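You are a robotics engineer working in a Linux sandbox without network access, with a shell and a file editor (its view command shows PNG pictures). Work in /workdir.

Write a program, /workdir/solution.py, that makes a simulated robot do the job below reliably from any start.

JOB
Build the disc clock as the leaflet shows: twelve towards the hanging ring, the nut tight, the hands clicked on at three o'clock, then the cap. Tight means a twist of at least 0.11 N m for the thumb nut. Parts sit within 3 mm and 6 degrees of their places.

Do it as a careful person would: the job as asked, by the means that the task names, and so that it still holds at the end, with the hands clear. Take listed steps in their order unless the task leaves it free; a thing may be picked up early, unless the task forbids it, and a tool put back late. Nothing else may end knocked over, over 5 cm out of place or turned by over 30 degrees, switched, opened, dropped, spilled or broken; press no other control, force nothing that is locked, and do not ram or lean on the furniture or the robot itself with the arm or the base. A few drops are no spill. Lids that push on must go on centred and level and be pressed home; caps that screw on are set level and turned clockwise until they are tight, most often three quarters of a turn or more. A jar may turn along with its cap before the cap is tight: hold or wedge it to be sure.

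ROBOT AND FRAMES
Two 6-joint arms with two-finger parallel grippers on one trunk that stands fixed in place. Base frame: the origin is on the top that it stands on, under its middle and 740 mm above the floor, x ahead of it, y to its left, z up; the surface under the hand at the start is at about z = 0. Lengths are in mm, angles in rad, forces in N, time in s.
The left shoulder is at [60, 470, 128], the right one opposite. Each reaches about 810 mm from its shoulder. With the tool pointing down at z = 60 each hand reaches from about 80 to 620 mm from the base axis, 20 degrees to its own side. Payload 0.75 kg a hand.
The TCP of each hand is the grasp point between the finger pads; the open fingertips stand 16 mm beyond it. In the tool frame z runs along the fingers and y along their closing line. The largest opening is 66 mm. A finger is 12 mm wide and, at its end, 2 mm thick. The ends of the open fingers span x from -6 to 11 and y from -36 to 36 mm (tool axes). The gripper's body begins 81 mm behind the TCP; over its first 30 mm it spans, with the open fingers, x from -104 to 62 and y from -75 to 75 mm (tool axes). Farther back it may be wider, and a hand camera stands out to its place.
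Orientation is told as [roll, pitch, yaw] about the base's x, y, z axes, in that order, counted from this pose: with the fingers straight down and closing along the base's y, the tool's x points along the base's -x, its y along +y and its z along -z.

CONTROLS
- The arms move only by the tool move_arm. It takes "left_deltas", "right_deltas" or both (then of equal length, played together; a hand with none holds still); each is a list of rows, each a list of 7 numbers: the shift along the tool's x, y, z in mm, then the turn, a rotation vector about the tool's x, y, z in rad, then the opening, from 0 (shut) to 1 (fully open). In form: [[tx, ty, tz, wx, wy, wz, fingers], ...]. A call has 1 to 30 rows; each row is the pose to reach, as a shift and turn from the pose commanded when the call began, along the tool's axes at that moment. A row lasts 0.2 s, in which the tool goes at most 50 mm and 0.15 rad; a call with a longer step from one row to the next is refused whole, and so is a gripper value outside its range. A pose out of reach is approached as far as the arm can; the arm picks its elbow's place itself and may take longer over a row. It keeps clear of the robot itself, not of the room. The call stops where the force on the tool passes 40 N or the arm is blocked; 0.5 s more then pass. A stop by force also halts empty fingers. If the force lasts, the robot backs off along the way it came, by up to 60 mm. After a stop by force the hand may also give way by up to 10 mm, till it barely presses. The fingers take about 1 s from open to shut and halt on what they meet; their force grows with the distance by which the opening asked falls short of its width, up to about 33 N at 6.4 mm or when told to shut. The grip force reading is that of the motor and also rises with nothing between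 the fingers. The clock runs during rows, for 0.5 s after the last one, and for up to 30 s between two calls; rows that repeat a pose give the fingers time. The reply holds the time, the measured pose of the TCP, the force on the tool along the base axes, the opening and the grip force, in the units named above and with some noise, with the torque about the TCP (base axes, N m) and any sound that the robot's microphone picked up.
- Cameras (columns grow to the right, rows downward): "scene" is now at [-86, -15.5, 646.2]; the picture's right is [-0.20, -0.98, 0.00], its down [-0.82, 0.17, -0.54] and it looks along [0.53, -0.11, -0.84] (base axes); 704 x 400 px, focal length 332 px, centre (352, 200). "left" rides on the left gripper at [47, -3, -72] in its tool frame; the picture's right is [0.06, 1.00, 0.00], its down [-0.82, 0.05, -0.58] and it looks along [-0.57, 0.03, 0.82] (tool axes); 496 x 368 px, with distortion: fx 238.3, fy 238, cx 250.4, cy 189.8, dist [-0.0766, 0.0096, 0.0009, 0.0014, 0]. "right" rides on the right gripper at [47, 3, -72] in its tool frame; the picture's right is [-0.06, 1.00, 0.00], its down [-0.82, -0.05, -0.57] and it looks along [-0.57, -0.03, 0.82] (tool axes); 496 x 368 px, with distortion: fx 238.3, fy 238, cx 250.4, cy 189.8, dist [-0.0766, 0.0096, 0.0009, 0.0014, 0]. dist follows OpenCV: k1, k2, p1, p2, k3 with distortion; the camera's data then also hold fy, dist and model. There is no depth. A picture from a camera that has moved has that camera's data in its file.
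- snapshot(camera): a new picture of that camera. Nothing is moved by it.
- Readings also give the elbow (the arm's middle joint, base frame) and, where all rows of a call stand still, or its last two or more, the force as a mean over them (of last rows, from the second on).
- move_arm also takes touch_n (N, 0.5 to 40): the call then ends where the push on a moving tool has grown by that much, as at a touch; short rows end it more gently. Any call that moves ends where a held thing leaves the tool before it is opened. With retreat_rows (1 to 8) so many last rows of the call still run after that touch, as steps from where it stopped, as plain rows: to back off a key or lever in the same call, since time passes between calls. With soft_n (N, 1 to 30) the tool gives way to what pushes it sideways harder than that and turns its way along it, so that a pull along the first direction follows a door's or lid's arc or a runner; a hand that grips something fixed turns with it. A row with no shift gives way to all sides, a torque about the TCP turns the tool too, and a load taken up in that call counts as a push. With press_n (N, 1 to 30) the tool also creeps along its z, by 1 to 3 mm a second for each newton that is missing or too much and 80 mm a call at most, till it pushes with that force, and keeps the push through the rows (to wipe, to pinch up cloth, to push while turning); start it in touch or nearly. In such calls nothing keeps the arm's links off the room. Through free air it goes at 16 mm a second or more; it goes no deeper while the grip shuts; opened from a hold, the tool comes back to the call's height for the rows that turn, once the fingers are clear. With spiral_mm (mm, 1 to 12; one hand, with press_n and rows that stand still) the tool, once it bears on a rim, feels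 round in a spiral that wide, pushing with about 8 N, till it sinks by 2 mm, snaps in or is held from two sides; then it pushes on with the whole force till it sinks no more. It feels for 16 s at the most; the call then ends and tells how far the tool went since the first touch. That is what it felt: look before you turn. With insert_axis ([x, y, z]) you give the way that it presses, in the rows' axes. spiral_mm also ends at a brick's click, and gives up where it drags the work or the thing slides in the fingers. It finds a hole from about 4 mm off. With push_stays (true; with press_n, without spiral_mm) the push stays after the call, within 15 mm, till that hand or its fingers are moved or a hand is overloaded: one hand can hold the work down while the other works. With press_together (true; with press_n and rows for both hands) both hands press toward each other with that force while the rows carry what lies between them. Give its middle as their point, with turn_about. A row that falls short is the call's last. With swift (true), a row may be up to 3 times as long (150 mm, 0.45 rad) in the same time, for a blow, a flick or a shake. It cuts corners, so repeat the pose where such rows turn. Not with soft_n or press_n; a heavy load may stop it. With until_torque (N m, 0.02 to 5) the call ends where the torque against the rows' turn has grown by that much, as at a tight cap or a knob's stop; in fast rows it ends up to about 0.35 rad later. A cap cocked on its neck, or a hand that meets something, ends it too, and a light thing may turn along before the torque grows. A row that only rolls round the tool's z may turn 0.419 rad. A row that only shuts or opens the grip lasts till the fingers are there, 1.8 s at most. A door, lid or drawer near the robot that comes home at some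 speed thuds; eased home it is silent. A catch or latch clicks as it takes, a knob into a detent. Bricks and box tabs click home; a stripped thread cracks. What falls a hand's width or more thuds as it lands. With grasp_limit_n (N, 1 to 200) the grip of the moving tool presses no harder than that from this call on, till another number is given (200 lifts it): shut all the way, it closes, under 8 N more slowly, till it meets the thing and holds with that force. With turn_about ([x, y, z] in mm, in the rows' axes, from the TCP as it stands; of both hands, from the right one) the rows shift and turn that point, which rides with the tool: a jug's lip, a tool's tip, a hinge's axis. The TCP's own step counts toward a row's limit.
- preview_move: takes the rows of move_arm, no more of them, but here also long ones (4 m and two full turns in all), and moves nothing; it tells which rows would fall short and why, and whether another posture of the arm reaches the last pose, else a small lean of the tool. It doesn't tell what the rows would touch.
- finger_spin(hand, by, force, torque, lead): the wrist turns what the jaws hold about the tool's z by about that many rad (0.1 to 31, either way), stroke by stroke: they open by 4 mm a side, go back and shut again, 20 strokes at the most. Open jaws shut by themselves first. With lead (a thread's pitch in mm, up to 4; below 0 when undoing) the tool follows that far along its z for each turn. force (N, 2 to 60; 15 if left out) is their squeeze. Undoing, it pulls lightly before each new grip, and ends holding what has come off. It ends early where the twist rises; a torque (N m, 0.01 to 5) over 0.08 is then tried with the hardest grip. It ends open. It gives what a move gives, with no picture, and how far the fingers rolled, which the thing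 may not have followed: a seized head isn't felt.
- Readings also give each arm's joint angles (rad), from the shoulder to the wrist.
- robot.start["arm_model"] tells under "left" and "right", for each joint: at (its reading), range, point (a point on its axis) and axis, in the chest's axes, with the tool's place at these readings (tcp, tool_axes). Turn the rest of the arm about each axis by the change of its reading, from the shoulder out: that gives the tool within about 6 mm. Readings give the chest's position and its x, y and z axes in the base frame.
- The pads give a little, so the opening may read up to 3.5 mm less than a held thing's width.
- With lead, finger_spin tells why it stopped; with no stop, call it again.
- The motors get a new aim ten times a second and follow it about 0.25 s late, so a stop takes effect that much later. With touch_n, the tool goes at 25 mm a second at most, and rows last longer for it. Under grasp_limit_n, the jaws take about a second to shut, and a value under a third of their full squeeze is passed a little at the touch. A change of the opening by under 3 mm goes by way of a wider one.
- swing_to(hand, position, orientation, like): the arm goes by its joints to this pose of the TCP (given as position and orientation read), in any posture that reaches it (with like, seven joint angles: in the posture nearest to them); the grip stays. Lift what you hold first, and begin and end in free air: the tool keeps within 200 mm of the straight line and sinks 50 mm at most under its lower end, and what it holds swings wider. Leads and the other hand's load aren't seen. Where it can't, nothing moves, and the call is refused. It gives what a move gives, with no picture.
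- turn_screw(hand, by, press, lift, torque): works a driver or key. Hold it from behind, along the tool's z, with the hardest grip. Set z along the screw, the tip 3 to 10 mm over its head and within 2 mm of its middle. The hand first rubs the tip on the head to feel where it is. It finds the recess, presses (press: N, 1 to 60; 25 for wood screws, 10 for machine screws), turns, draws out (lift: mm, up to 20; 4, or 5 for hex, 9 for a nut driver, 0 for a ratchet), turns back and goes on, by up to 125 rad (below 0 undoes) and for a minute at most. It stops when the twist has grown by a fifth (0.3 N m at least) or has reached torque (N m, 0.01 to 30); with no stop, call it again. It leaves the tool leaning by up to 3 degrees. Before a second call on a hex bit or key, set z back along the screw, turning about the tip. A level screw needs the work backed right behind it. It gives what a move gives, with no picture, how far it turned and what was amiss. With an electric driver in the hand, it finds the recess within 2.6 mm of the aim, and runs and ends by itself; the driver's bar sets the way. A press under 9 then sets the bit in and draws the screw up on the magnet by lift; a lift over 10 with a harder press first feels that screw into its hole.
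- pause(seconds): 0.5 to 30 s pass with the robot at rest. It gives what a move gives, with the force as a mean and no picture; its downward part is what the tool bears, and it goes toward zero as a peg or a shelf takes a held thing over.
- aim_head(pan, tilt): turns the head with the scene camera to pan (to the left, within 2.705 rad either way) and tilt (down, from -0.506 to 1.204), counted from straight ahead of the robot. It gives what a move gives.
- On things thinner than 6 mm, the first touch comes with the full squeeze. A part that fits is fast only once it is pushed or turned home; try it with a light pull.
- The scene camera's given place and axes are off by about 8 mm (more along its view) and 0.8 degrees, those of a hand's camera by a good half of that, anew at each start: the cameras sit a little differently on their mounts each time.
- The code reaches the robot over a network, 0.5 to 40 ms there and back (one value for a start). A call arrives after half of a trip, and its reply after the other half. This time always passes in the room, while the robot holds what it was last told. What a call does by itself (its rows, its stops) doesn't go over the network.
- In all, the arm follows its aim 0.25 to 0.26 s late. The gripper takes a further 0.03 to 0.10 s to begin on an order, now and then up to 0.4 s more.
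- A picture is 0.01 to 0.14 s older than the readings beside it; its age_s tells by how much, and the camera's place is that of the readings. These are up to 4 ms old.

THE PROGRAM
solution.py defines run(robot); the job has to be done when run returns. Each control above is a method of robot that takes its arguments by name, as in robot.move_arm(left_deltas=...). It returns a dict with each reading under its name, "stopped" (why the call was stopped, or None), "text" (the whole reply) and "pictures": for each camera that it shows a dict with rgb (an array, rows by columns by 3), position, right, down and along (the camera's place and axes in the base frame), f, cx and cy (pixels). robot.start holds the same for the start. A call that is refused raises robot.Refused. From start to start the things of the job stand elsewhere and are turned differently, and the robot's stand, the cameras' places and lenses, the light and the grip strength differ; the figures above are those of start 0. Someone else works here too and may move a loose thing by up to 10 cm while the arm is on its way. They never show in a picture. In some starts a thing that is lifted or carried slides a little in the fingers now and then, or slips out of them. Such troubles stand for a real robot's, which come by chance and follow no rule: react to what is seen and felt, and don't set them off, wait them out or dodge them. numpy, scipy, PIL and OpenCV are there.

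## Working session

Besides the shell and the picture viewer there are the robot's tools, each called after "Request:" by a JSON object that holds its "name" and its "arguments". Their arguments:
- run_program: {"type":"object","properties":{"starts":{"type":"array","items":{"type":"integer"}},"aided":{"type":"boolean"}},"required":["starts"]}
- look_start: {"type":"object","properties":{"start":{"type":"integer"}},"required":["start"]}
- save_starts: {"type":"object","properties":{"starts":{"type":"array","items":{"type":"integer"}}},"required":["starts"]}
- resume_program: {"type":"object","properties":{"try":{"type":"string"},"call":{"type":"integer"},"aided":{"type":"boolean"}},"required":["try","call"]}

Start 0 reads:
clock: 0.0
left_position: [395.5, 469.9, 242.3]
left_orientation: [0.002, 0.019, 0.003]
left_ft_force: [0.8, 0.4, -0.1]
left_ft_torque: [0.02, -0.01, -0.03]
left_gripper_width: 66.1
left_grasp_force: 0.1
left_joint angles: [0.002, -0.066, 0.0, 1.602, -0.002, 1.625, 0.003]
left_elbow: [100.1, 470.2, 430.9]
right_position: [380.4, -390.5, 248.3]
right_orientation: [-0.007, 0.019, 0.002]
right_ft_force: [0.3, -0.1, -0.1]
right_ft_torque: [0.02, 0.0, -0.02]
right_gripper_width: 66.1
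right_grasp_force: 0.1
right_joint angles: [0.244, -0.082, 0.0, 1.599, -0.002, 1.646, 0.241]
right_elbow: [94.0, -462.0, 432.0]
chest position: [-0.1, 0.1, 128.1]
chest axes: [[1.0, 0.0, 0.0], [0.0, 1.0, 0.0], [0.0, 0.0, 1.0]]
head pan, tilt: [-0.206, 0.997]
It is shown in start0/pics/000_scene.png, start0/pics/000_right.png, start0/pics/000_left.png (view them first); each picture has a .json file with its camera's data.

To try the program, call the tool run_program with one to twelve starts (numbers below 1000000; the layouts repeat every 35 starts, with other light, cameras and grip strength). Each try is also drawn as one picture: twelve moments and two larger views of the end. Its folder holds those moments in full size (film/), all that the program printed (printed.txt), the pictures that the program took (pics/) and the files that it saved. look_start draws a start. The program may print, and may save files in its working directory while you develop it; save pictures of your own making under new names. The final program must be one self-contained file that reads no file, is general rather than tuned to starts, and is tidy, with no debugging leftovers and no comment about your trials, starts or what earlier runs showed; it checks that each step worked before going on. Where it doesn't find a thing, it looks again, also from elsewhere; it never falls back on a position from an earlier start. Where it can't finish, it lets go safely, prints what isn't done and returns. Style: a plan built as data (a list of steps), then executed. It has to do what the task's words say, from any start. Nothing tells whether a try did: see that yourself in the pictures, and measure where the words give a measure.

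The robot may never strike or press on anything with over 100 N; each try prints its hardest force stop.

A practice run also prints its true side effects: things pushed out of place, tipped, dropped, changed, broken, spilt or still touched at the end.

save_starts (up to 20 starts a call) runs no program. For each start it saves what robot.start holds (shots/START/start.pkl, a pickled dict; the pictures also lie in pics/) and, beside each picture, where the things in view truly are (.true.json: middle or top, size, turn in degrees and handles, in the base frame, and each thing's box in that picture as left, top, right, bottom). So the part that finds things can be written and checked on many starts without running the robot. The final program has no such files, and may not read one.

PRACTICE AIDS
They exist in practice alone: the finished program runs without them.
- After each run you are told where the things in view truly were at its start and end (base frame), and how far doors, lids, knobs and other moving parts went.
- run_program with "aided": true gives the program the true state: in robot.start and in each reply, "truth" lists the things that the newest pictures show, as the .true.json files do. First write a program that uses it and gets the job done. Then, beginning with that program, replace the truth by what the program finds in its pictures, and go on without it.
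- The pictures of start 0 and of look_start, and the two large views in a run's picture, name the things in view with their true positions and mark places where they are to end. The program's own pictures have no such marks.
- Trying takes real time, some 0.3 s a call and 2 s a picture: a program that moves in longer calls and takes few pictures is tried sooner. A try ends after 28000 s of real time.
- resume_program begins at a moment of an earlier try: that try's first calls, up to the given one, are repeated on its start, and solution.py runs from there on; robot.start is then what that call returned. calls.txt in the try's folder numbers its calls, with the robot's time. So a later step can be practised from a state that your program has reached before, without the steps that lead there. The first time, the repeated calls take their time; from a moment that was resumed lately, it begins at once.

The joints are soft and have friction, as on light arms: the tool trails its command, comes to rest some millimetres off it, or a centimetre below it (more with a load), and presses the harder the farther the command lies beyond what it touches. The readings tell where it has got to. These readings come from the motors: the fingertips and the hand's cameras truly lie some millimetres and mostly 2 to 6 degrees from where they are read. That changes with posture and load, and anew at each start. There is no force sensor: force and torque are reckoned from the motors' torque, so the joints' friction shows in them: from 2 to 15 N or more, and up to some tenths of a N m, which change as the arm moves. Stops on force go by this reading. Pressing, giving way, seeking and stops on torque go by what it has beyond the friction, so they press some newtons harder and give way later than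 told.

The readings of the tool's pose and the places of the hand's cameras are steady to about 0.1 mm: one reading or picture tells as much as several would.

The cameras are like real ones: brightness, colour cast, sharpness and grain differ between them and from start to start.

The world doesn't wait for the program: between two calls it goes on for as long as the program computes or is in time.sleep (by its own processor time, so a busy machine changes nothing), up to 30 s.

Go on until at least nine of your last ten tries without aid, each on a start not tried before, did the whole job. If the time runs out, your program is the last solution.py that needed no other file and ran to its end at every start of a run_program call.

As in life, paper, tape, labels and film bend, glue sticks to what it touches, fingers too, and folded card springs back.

```bash
cd /workdir; ls -laR . | head -50; cat start0/pics/*.json; nproc; free -g; python3 -c "import cv2, numpy, scipy; print(cv2.__version__, numpy.__version__, scipy.__version__)"
```

```text
.:
total 16
drwxr-xr-x  4 agent agent 4096 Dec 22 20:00 .
drwxr-xr-x 22 root  root  4096 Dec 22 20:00 ..
drwxr-xr-x  2 agent agent 4096 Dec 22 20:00 pics
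drwxr-xr-x  3 agent agent 4096 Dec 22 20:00 start0

./pics:
total 8
drwxr-xr-x 2 agent agent 4096 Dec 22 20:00 .
drwxr-xr-x 4 agent agent 4096 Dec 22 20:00 ..

./start0:
total 12
drwxr-xr-x 3 agent agent 4096 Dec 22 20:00 .
drwxr-xr-x 4 agent agent 4096 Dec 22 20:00 ..
drwxr-xr-x 2 agent agent 4096 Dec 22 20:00 pics

./start0/pics:
total 868
drwxr-xr-x 2 agent agent   4096 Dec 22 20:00 .
drwxr-xr-x 3 agent agent   4096 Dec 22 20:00 ..
-rw-r--r-- 1 agent agent    272 Jan  1  1970 000_left.json
-rw-r--r-- 1 agent agent 208772 Jan  1  1970 000_left.png
-rw-r--r-- 1 agent agent    274 Jan  1  1970 000_right.json
-rw-r--r-- 1 agent agent 225874 Jan  1  1970 000_right.png
-rw-r--r-- 1 agent agent    196 Jan  1  1970 000_scene.json
-rw-r--r-- 1 agent agent 429885 Jan  1  1970 000_scene.png
{"position": [349.3, 467.4, 314.4], "right": [-0.0639, 0.9979, 0.0035], "down": [0.8277, 0.051, 0.5588], "along": [0.5575, 0.0386, -0.8293], "f": 238.3, "cx": 250.4, "cy": 189.8, "fy": 238.0, "dist": [-0.0766, 0.0096, 0.0009, 0.0014, 0], "model": "radial", "age_s": 0.046}{"position": [334.3, -387.6, 321.6], "right": [0.056, 0.9984, -0.0074], "down": [0.8285, -0.0424, 0.5584], "along": [0.5572, -0.0374, -0.8296], "f": 238.3, "cx": 250.4, "cy": 189.8, "fy": 238.0, "dist": [-0.0766, 0.0096, 0.0009, 0.0014, 0], "model": "radial", "age_s": 0.05}{"position": [-86.0, -15.5, 646.2], "right": [-0.2048, -0.9788, 0.0], "down": [-0.8215, 0.1719, -0.5437], "along": [0.5322, -0.1114, -0.8393], "f": 331.9, "cx": 352.0, "cy": 200.0, "age_s": 0.021}2
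               total        used        free      shared  buff/cache   available
Mem:               3           0           3           0           0           3
Swap:              0           0           0
4.12.0 2.3.5 1.16.1
```

View /workdir/start0/pics/000_scene.png

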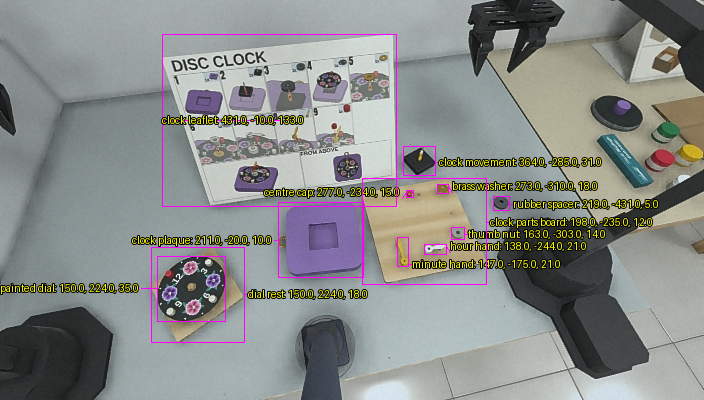

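View /workdir/start0/pics/000_right.png

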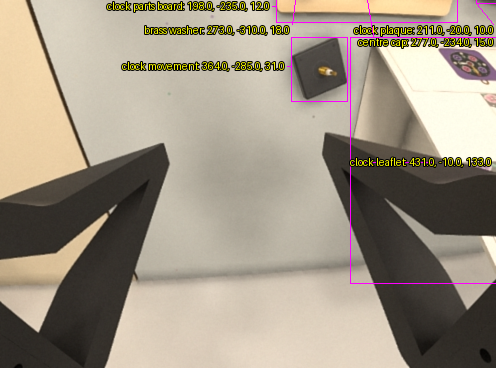

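View /workdir/start0/pics/000_left.png

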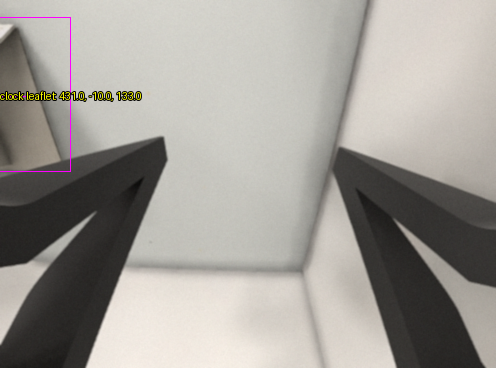

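Request:
{"name": "save_starts", "arguments": {"starts": [0,1,2,3,4,5,6,7,8,9,10,11,12,13,14,15,16,17,18,19]}}

```text
shots/0: start.pkl, pics/000_scene.true.json, pics/000_right.true.json, pics/000_left.true.json
shots/1: start.pkl, pics/000_scene.true.json, pics/000_right.true.json, pics/000_left.true.json
shots/2: start.pkl, pics/000_scene.true.json, pics/000_right.true.json, pics/000_left.true.json
shots/3: start.pkl, pics/000_scene.true.json, pics/000_right.true.json, pics/000_left.true.json
shots/4: start.pkl, pics/000_scene.true.json, pics/000_right.true.json, pics/000_left.true.json
shots/5: start.pkl, pics/000_scene.true.json, pics/000_right.true.json, pics/000_left.true.json
shots/6: start.pkl, pics/000_scene.true.json, pics/000_right.true.json, pics/000_left.true.json
shots/7: start.pkl, pics/000_scene.true.json, pics/000_right.true.json, pics/000_left.true.json
shots/8: start.pkl, pics/000_scene.true.json, pics/000_right.true.json, pics/000_left.true.json
shots/9: start.pkl, pics/000_scene.true.json, pics/000_right.true.json, pics/000_left.true.json
shots/10: start.pkl, pics/000_scene.true.json, pics/000_right.true.json, pics/000_left.true.json
shots/11: start.pkl, pics/000_scene.true.json, pics/000_right.true.json, pics/000_left.true.json
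shots/12: start.pkl, pics/000_scene.true.json, pics/000_right.true.json, pics/000_left.true.json
shots/13: start.pkl, pics/000_scene.true.json, pics/000_right.true.json, pics/000_left.true.json
shots/14: start.pkl, pics/000_scene.true.json, pics/000_right.true.json, pics/000_left.true.json
shots/15: start.pkl, pics/000_scene.true.json, pics/000_right.true.json, pics/000_left.true.json
shots/16: start.pkl, pics/000_scene.true.json, pics/000_right.true.json, pics/000_left.true.json
shots/17: start.pkl, pics/000_scene.true.json, pics/000_right.true.json, pics/000_left.true.json
shots/18: start.pkl, pics/000_scene.true.json, pics/000_right.true.json, pics/000_left.true.json
shots/19: start.pkl, pics/000_scene.true.json, pics/000_right.true.json, pics/000_left.true.json
```

Request:
{"name": "look_start", "arguments": {"start": 1}}

```text
clock: 0.0
left_position: [335.2, 108.5, 214.2]
left_orientation: [0.019, 0.014, -0.003]
left_ft_force: [0.2, 0.4, -0.9]
left_ft_torque: [0.01, 0.0, -0.01]
left_gripper_width: 66.0
left_grasp_force: 0.1
left_joint angles: [0.92, 0.356, 0.0, 1.131, 0.0, 1.679, 0.915]
left_elbow: [157.0, 343.0, 387.9]
right_position: [327.8, -259.9, 263.4]
right_orientation: [-0.012, 0.016, 0.003]
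right_ft_force: [0.3, -0.8, 0.3]
right_ft_torque: [0.0, 0.01, 0.03]
right_gripper_width: 66.0
right_grasp_force: 0.1
right_joint angles: [0.665, -0.045, 0.0, 1.506, 0.0, 1.7, 0.661]
right_elbow: [96.0, -442.0, 430.1]
chest position: [0.0, -0.0, 128.2]
chest axes: [[1.0, 0.0004, 0.0], [-0.0004, 1.0, 0.0], [0.0, 0.0, 1.0]]
head pan, tilt: [0.222, 1.136]
pictures: runs/002_start1/pics/000_scene.png, runs/002_start1/pics/000_right.png, runs/002_start1/pics/000_left.png
```

```bash
cd /workdir; ls -R shots/0 runs; cat shots/0/pics/000_scene.true.json; echo; cat shots/1/pics/000_scene.true.json; python3 -c "
import pickle
d=pickle.load(open('shots/0/start.pkl','rb'))
for k,v in d.items():
    if k=='pictures':
        for c,p in v.items(): print(c,{a:(b if a!='rgb' else b.shape) for a,b in p.items()})
    else: print(k,':',v)
"
```

```text
runs:
002_start1

runs/002_start1:
pics

runs/002_start1/pics:
000_left.json
000_left.png
000_right.json
000_right.png
000_scene.json
000_scene.png

shots/0:
pics
start.pkl

shots/0/pics:
000_left.json
000_left.png
000_left.true.json
000_right.json
000_right.png
000_right.true.json
000_scene.json
000_scene.png
000_scene.true.json
{"time_s": 0.0, "things": [{"name": "clock plaque", "centre": [211.0, -20.0, 10.0], "size": [150.0, 168.0, 20.0], "yaw": -5.0, "tilt": 0, "foot_top_z": [0.0, 20.0], "box": [278, 202, 363, 277]}, {"name": "rubber spacer", "centre": [219.0, -431.0, 5.0], "size": [32.0, 32.0, 9.0], "yaw": -90.0, "tilt": 0, "foot_top_z": [0.0, 9.0], "box": [493, 196, 509, 210]}, {"name": "painted dial", "centre": [150.0, 224.0, 35.0], "size": [120.0, 120.0, 11.0], "yaw": -39.0, "tilt": 0, "foot_top_z": [30.0, 41.0], "box": [157, 256, 225, 321]}, {"name": "brass washer", "centre": [273.0, -310.0, 18.0], "size": [25.0, 25.0, 2.0], "yaw":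 -90.0, "tilt": 0, "foot_top_z": [17.0, 19.0], "box": [437, 184, 448, 193]}, {"name": "clock movement", "centre": [364.0, -285.0, 31.0], "size": [56.0, 56.0, 61.0], "yaw": -158.0, "tilt": 0, "foot_top_z": [0.0, 61.0], "box": [403, 146, 435, 175]}, {"name": "thumb nut", "centre": [163.0, -303.0, 14.0], "size": [24.0, 24.0, 9.0], "yaw": 6.0, "tilt": 0, "foot_top_z": [9.0, 18.0], "box": [451, 227, 464, 239]}, {"name": "hour hand", "centre": [138.0, -244.0, 21.0], "size": [44.0, 15.0, 8.0], "yaw": -90.0, "tilt": 0, "foot_top_z": [17.0, 25.0], "box": [424, 244, 446, 254]}, {"name": "minute hand", "centre": [147.0, -175.0, 21.0], "size": [15.0, 62.0, 8.0], "yaw": -90.0, "tilt": 0, "foot_top_z": [17.0, 25.0], "box": [397, 237, 408, 266]}, {"name": "centre cap", "centre": [277.0, -234.0, 15.0], "size": [13.0, 13.0, 11.0], "yaw": -91.0, "tilt": 0, "foot_top_z": [9.0, 20.0], "box": [406, 190, 413, 197]}, {"name": "clock parts board", "centre": [198.0, -235.0, 12.0], "size": [210.0, 210.0, 23.0], "yaw": -90.0, "tilt": 0, "foot_top_z": [0.0, 23.0], "box": [362, 178, 486, 284]}, {"name": "clock leaflet", "centre": [431.0, -10.0, 133.0], "size": [420.0, 193.0, 265.0], "yaw": -91.0, "tilt": 0, "foot_top_z": [0.0, 265.0], "box": [162, 34, 396, 206]}, {"name": "dial rest", "centre": [150.0, 224.0, 18.0], "size": [130.0, 130.0, 36.0], "yaw": -64.0, "tilt": 0, "foot_top_z": [0.0, 36.0], "box": [151, 247, 244, 342]}]}
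{"time_s": 0.0, "things": [{"name": "clock plaque", "centre": [161.0, 51.0, 10.0], "size": [150.0, 168.0, 20.0], "yaw": -179.0, "tilt": 0, "foot_top_z": [0.0, 20.0], "box": [320, 176, 405, 252]}, {"name": "rubber spacer", "centre": [81.0, -215.0, 10.0], "size": [32.0, 32.0, 9.0], "yaw": -131.0, "tilt": 20, "foot_top_z": [-2.0, 21.0], "box": [482, 269, 500, 286]}, {"name": "painted dial", "centre": [174.0, 235.0, 35.0], "size": [120.0, 120.0, 11.0], "yaw": -80.0, "tilt": 0, "foot_top_z": [30.0, 41.0], "box": [255, 162, 311, 212]}, {"name": "brass washer", "centre": [273.0, -260.0, 18.0], "size": [25.0, 25.0, 2.0], "yaw": -90.0, "tilt": 0, "foot_top_z": [17.0, 19.0], "box": [512, 189, 524, 199]}, {"name": "clock movement", "centre": [386.0, -234.0, 31.0], "size": [56.0, 56.0, 61.0], "yaw": -112.0, "tilt": 0, "foot_top_z": [0.0, 61.0], "box": [488, 137, 522, 167]}, {"name": "thumb nut", "centre": [191.0, -286.0, 14.0], "size": [24.0, 24.0, 9.0], "yaw": 46.0, "tilt": 0, "foot_top_z": [9.0, 18.0], "box": [522, 226, 536, 239]}, {"name": "hour hand", "centre": [138.0, -194.0, 21.0], "size": [44.0, 15.0, 8.0], "yaw": -90.0, "tilt": 0, "foot_top_z": [17.0, 25.0], "box": [472, 241, 495, 249]}, {"name": "minute hand", "centre": [147.0, -125.0, 21.0], "size": [15.0, 62.0, 8.0], "yaw": -90.0, "tilt": 0, "foot_top_z": [17.0, 25.0], "box": [444, 222, 452, 250]}, {"name": "centre cap", "centre": [282.0, -167.0, 15.0], "size": [13.0, 13.0, 11.0], "yaw": 162.0, "tilt": 0, "foot_top_z": [9.0, 20.0], "box": [470, 180, 477, 187]}, {"name": "clock leaflet", "centre": [433.0, 48.0, 133.0], "size": [420.0, 193.0, 265.0], "yaw": -92.0, "tilt": 0, "foot_top_z": [0.0, 265.0], "box": [297, 0, 528, 167]}, {"name": "dial rest", "centre": [174.0, 235.0, 18.0], "size": [130.0, 130.0, 36.0], "yaw": -105.0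, "tilt": 0, "foot_top_z": [0.0, 36.0], "box": [245, 158, 325, 229]}, {"name": "clock parts board", "centre": [198.0, -185.0, 12.0], "size": [210.0, 210.0, 23.0], "yaw": -90.0, "tilt": 0, "foot_top_z": [0.0, 23.0], "box": [422, 169, 530, 281]}]}stopped : None
text : clock: 0.0
left_position: [395.5, 469.9, 242.3]
left_orientation: [0.002, 0.019, 0.003]
left_ft_force: [0.8, 0.4, -0.1]
left_ft_torque: [0.02, -0.01, -0.03]
left_gripper_width: 66.1
left_grasp_force: 0.1
left_joint angles: [0.002, -0.066, 0.0, 1.602, -0.002, 1.625, 0.003]
left_elbow: [100.1, 470.2, 430.9]
right_position: [380.4, -390.5, 248.3]
right_orientation: [-0.007, 0.019, 0.002]
right_ft_force: [0.3, -0.1, -0.1]
right_ft_torque: [0.02, 0.0, -0.02]
right_gripper_width: 66.1
right_grasp_force: 0.1
right_joint angles: [0.244, -0.082, 0.0, 1.599, -0.002, 1.646, 0.241]
right_elbow: [94.0, -462.0, 432.0]
chest position: [-0.1, 0.1, 128.1]
chest axes: [[1.0, 0.0, 0.0], [0.0, 1.0, 0.0], [0.0, 0.0, 1.0]]
head pan, tilt: [-0.206, 0.997]
clock : 0.0
left_position : [395.5, 469.9, 242.3]
left_orientation : [0.002, 0.019, 0.003]
left_ft_force : [0.8, 0.4, -0.1]
left_ft_torque : [0.02, -0.01, -0.03]
left_gripper_width : 66.1
left_grasp_force : 0.1
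left_joint angles : [0.002, -0.066, 0.0, 1.602, -0.002, 1.625, 0.003]
left_elbow : [100.1, 470.2, 430.9]
right_position : [380.4, -390.5, 248.3]
right_orientation : [-0.007, 0.019, 0.002]
right_ft_force : [0.3, -0.1, -0.1]
right_ft_torque : [0.02, 0.0, -0.02]
right_gripper_width : 66.1
right_grasp_force : 0.1
right_joint angles : [0.244, -0.082, 0.0, 1.599, -0.002, 1.646, 0.241]
right_elbow : [94.0, -462.0, 432.0]
chest position : [-0.1, 0.1, 128.1]
chest axes : [[1.0, 0.0, 0.0], [0.0, 1.0, 0.0], [0.0, 0.0, 1.0]]
head pan, tilt : [-0.206, 0.997]
scene {'position': array([-86. , -15.5, 646.2]), 'right': array([-0.2048, -0.9788,  0.    ]), 'down': array([-0.8215,  0.1719, -0.5437]), 'along': array([ 0.5322, -0.1114, -0.8393]), 'f': 331.9, 'cx': 352.0, 'cy': 200.0, 'age_s': 0.021, 'rgb': (400, 704, 3)}
right {'position': array([ 334.3, -387.6,  321.6]), 'right': array([ 0.056 ,  0.9984, -0.0074]), 'down': array([ 0.8285, -0.0424,  0.5584]), 'along': array([ 0.5572, -0.0374, -0.8296]), 'f': 238.3, 'cx': 250.4, 'cy': 189.8, 'fy': 238.0, 'dist': array([-0.0766,  0.0096,  0.0009,  0.0014,  0.    ]), 'model': 'radial', 'age_s': 0.05, 'rgb': (368, 496, 3)}
left {'position': array([349.3, 467.4, 314.4]), 'right': array([-0.0639,  0.9979,  0.0035]), 'down': array([0.8277, 0.051 , 0.5588]), 'along': array([ 0.5575,  0.0386, -0.8293]), 'f': 238.3, 'cx': 250.4, 'cy': 189.8, 'fy': 238.0, 'dist': array([-0.0766,  0.0096,  0.0009,  0.0014,  0.    ]), 'model': 'radial', 'age_s': 0.046, 'rgb': (368, 496, 3)}
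arm_model : {'left': {'at': [0.00087, -0.06632, 0.0, 1.60204, -0.00157, 1.62543, 0.00279], 'range': [[-3.05433, 3.05433], [-1.81514, 1.22173], [0.0, 0.0], [0.03491, 3.10669], [-3.05433, 3.05433], [-1.8326, 2.19911], [-3.05433, 3.05433]], 'point': [[60.0, 470.0, -48.0], [60.0, 470.0, 0.0], [60.0, 470.0, 0.0], [99.5, 470.0, 303.3], [299.4, 469.8, 310.3], [399.4, 469.7, 313.8], [397.3, 469.8, 209.1]], 'axis': [[0.0, 0.0, -1.0], [0.0009, 1.0, 0.0], [0.0, 0.0, 0.0], [0.0009, 1.0, 0.0], [-0.9994, 0.0009, -0.0351], [0.0009, 1.0, 0.0015], [0.0196, -0.0015, 0.9998]], 'slides': [False, False, False, False, False, False, False], 'tcp': [395.5, 470.0, 114.1], 'tool_axes': [[-0.9998, -0.0027, 0.0188], [-0.0027, 1.0, 0.0016], [-0.0188, 0.0016, -0.9998]]}, 'right': {'at': [0.24435, -0.08221, 0.0, 1.59959, -0.00192, 1.6455, 0.2412], 'range': [[-3.05433, 3.05433], [-1.81514, 1.22173], [0.0, 0.0], [0.03491, 3.10669], [-3.05433, 3.05433], [-1.8326, 2.19911], [-3.05433, 3.05433]], 'point': [[60.0, -470.0, -48.0], [60.0, -470.0, 0.0], [60.0, -470.0, 0.0], [93.7, -461.6, 303.9], [287.5, -413.3, 314.6], [384.4, -389.1, 319.9], [382.3, -389.9, 215.2]], 'axis': [[0.0, 0.0, 1.0], [-0.2419, 0.9703, 0.0], [0.0, 0.0, 0.0], [-0.2419, 0.9703, 0.0], [0.9689, 0.2416, 0.0533], [-0.2418, 0.9703, -0.002], [-0.0202, -0.0071, -0.9998]], 'slides': [False, False, False, False, False, False, False], 'tcp': [380.4, -390.5, 120.2], 'tool_axes': [[-0.9998, -0.0021, 0.0194], [-0.0022, 1.0, -0.007], [-0.0194, -0.0071, -0.9998]]}}
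```

View /workdir/runs/002_start1/pics/000_scene.png

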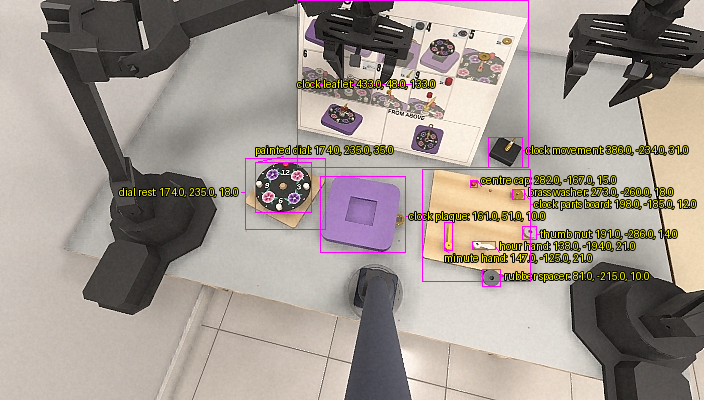

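```bash
cd /workdir; mkdir -p tmp; cat > mont.py <<'E'
import pickle, numpy as np, cv2, sys
def load(s): return pickle.load(open(f'shots/{s}/start.pkl','rb'))
ss=[int(a) for a in sys.argv[2:]]
ims=[]
for s in ss:
    im=load(s)['pictures']['scene']['rgb'][:,:,::-1].copy()
    cv2.putText(im,str(s),(5,25),0,0.9,(0,0,255),2)
    ims.append(im)
while len(ims)%2: ims.append(ims[0]*0)
cv2.imwrite(sys.argv[1],np.vstack([np.hstack(ims[i:i+2]) for i in range(0,len(ims),2)]))
E
python3 mont.py tmp/m0.png 2 3 4 5 6 7; python3 mont.py tmp/m1.png 8 9 10 11 12 13
python3 -c "
import pickle,cv2
im=pickle.load(open('shots/0/start.pkl','rb'))['pictures']['scene']['rgb'][:,:,::-1]
cv2.imwrite('tmp/leaf.png',cv2.resize(im[25:215,150:410],None,fx=5,fy=5,interpolation=cv2.INTER_CUBIC))
cv2.imwrite('tmp/parts.png',cv2.resize(im[135:350,140:520],None,fx=4,fy=4,interpolation=cv2.INTER_CUBIC))
"
```

```text
(no output)
```

Request:
{"name": "save_starts", "arguments": {"starts": [20,21,22,23,24,25,26,27,28,29,30,31,32,33,34]}}

```text
shots/20: start.pkl, pics/000_scene.true.json, pics/000_right.true.json, pics/000_left.true.json
shots/21: start.pkl, pics/000_scene.true.json, pics/000_right.true.json, pics/000_left.true.json
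shots/22: start.pkl, pics/000_scene.true.json, pics/000_right.true.json, pics/000_left.true.json
shots/23: start.pkl, pics/000_scene.true.json, pics/000_right.true.json, pics/000_left.true.json
shots/24: start.pkl, pics/000_scene.true.json, pics/000_right.true.json, pics/000_left.true.json
shots/25: start.pkl, pics/000_scene.true.json, pics/000_right.true.json, pics/000_left.true.json
shots/26: start.pkl, pics/000_scene.true.json, pics/000_right.true.json, pics/000_left.true.json
shots/27: start.pkl, pics/000_scene.true.json, pics/000_right.true.json, pics/000_left.true.json
shots/28: start.pkl, pics/000_scene.true.json, pics/000_right.true.json, pics/000_left.true.json
shots/29: start.pkl, pics/000_scene.true.json, pics/000_right.true.json, pics/000_left.true.json
shots/30: start.pkl, pics/000_scene.true.json, pics/000_right.true.json, pics/000_left.true.json
shots/31: start.pkl, pics/000_scene.true.json, pics/000_right.true.json, pics/000_left.true.json
shots/32: start.pkl, pics/000_scene.true.json, pics/000_right.true.json, pics/000_left.true.json
shots/33: start.pkl, pics/000_scene.true.json, pics/000_right.true.json, pics/000_left.true.json
shots/34: start.pkl, pics/000_scene.true.json, pics/000_right.true.json, pics/000_left.true.json
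```

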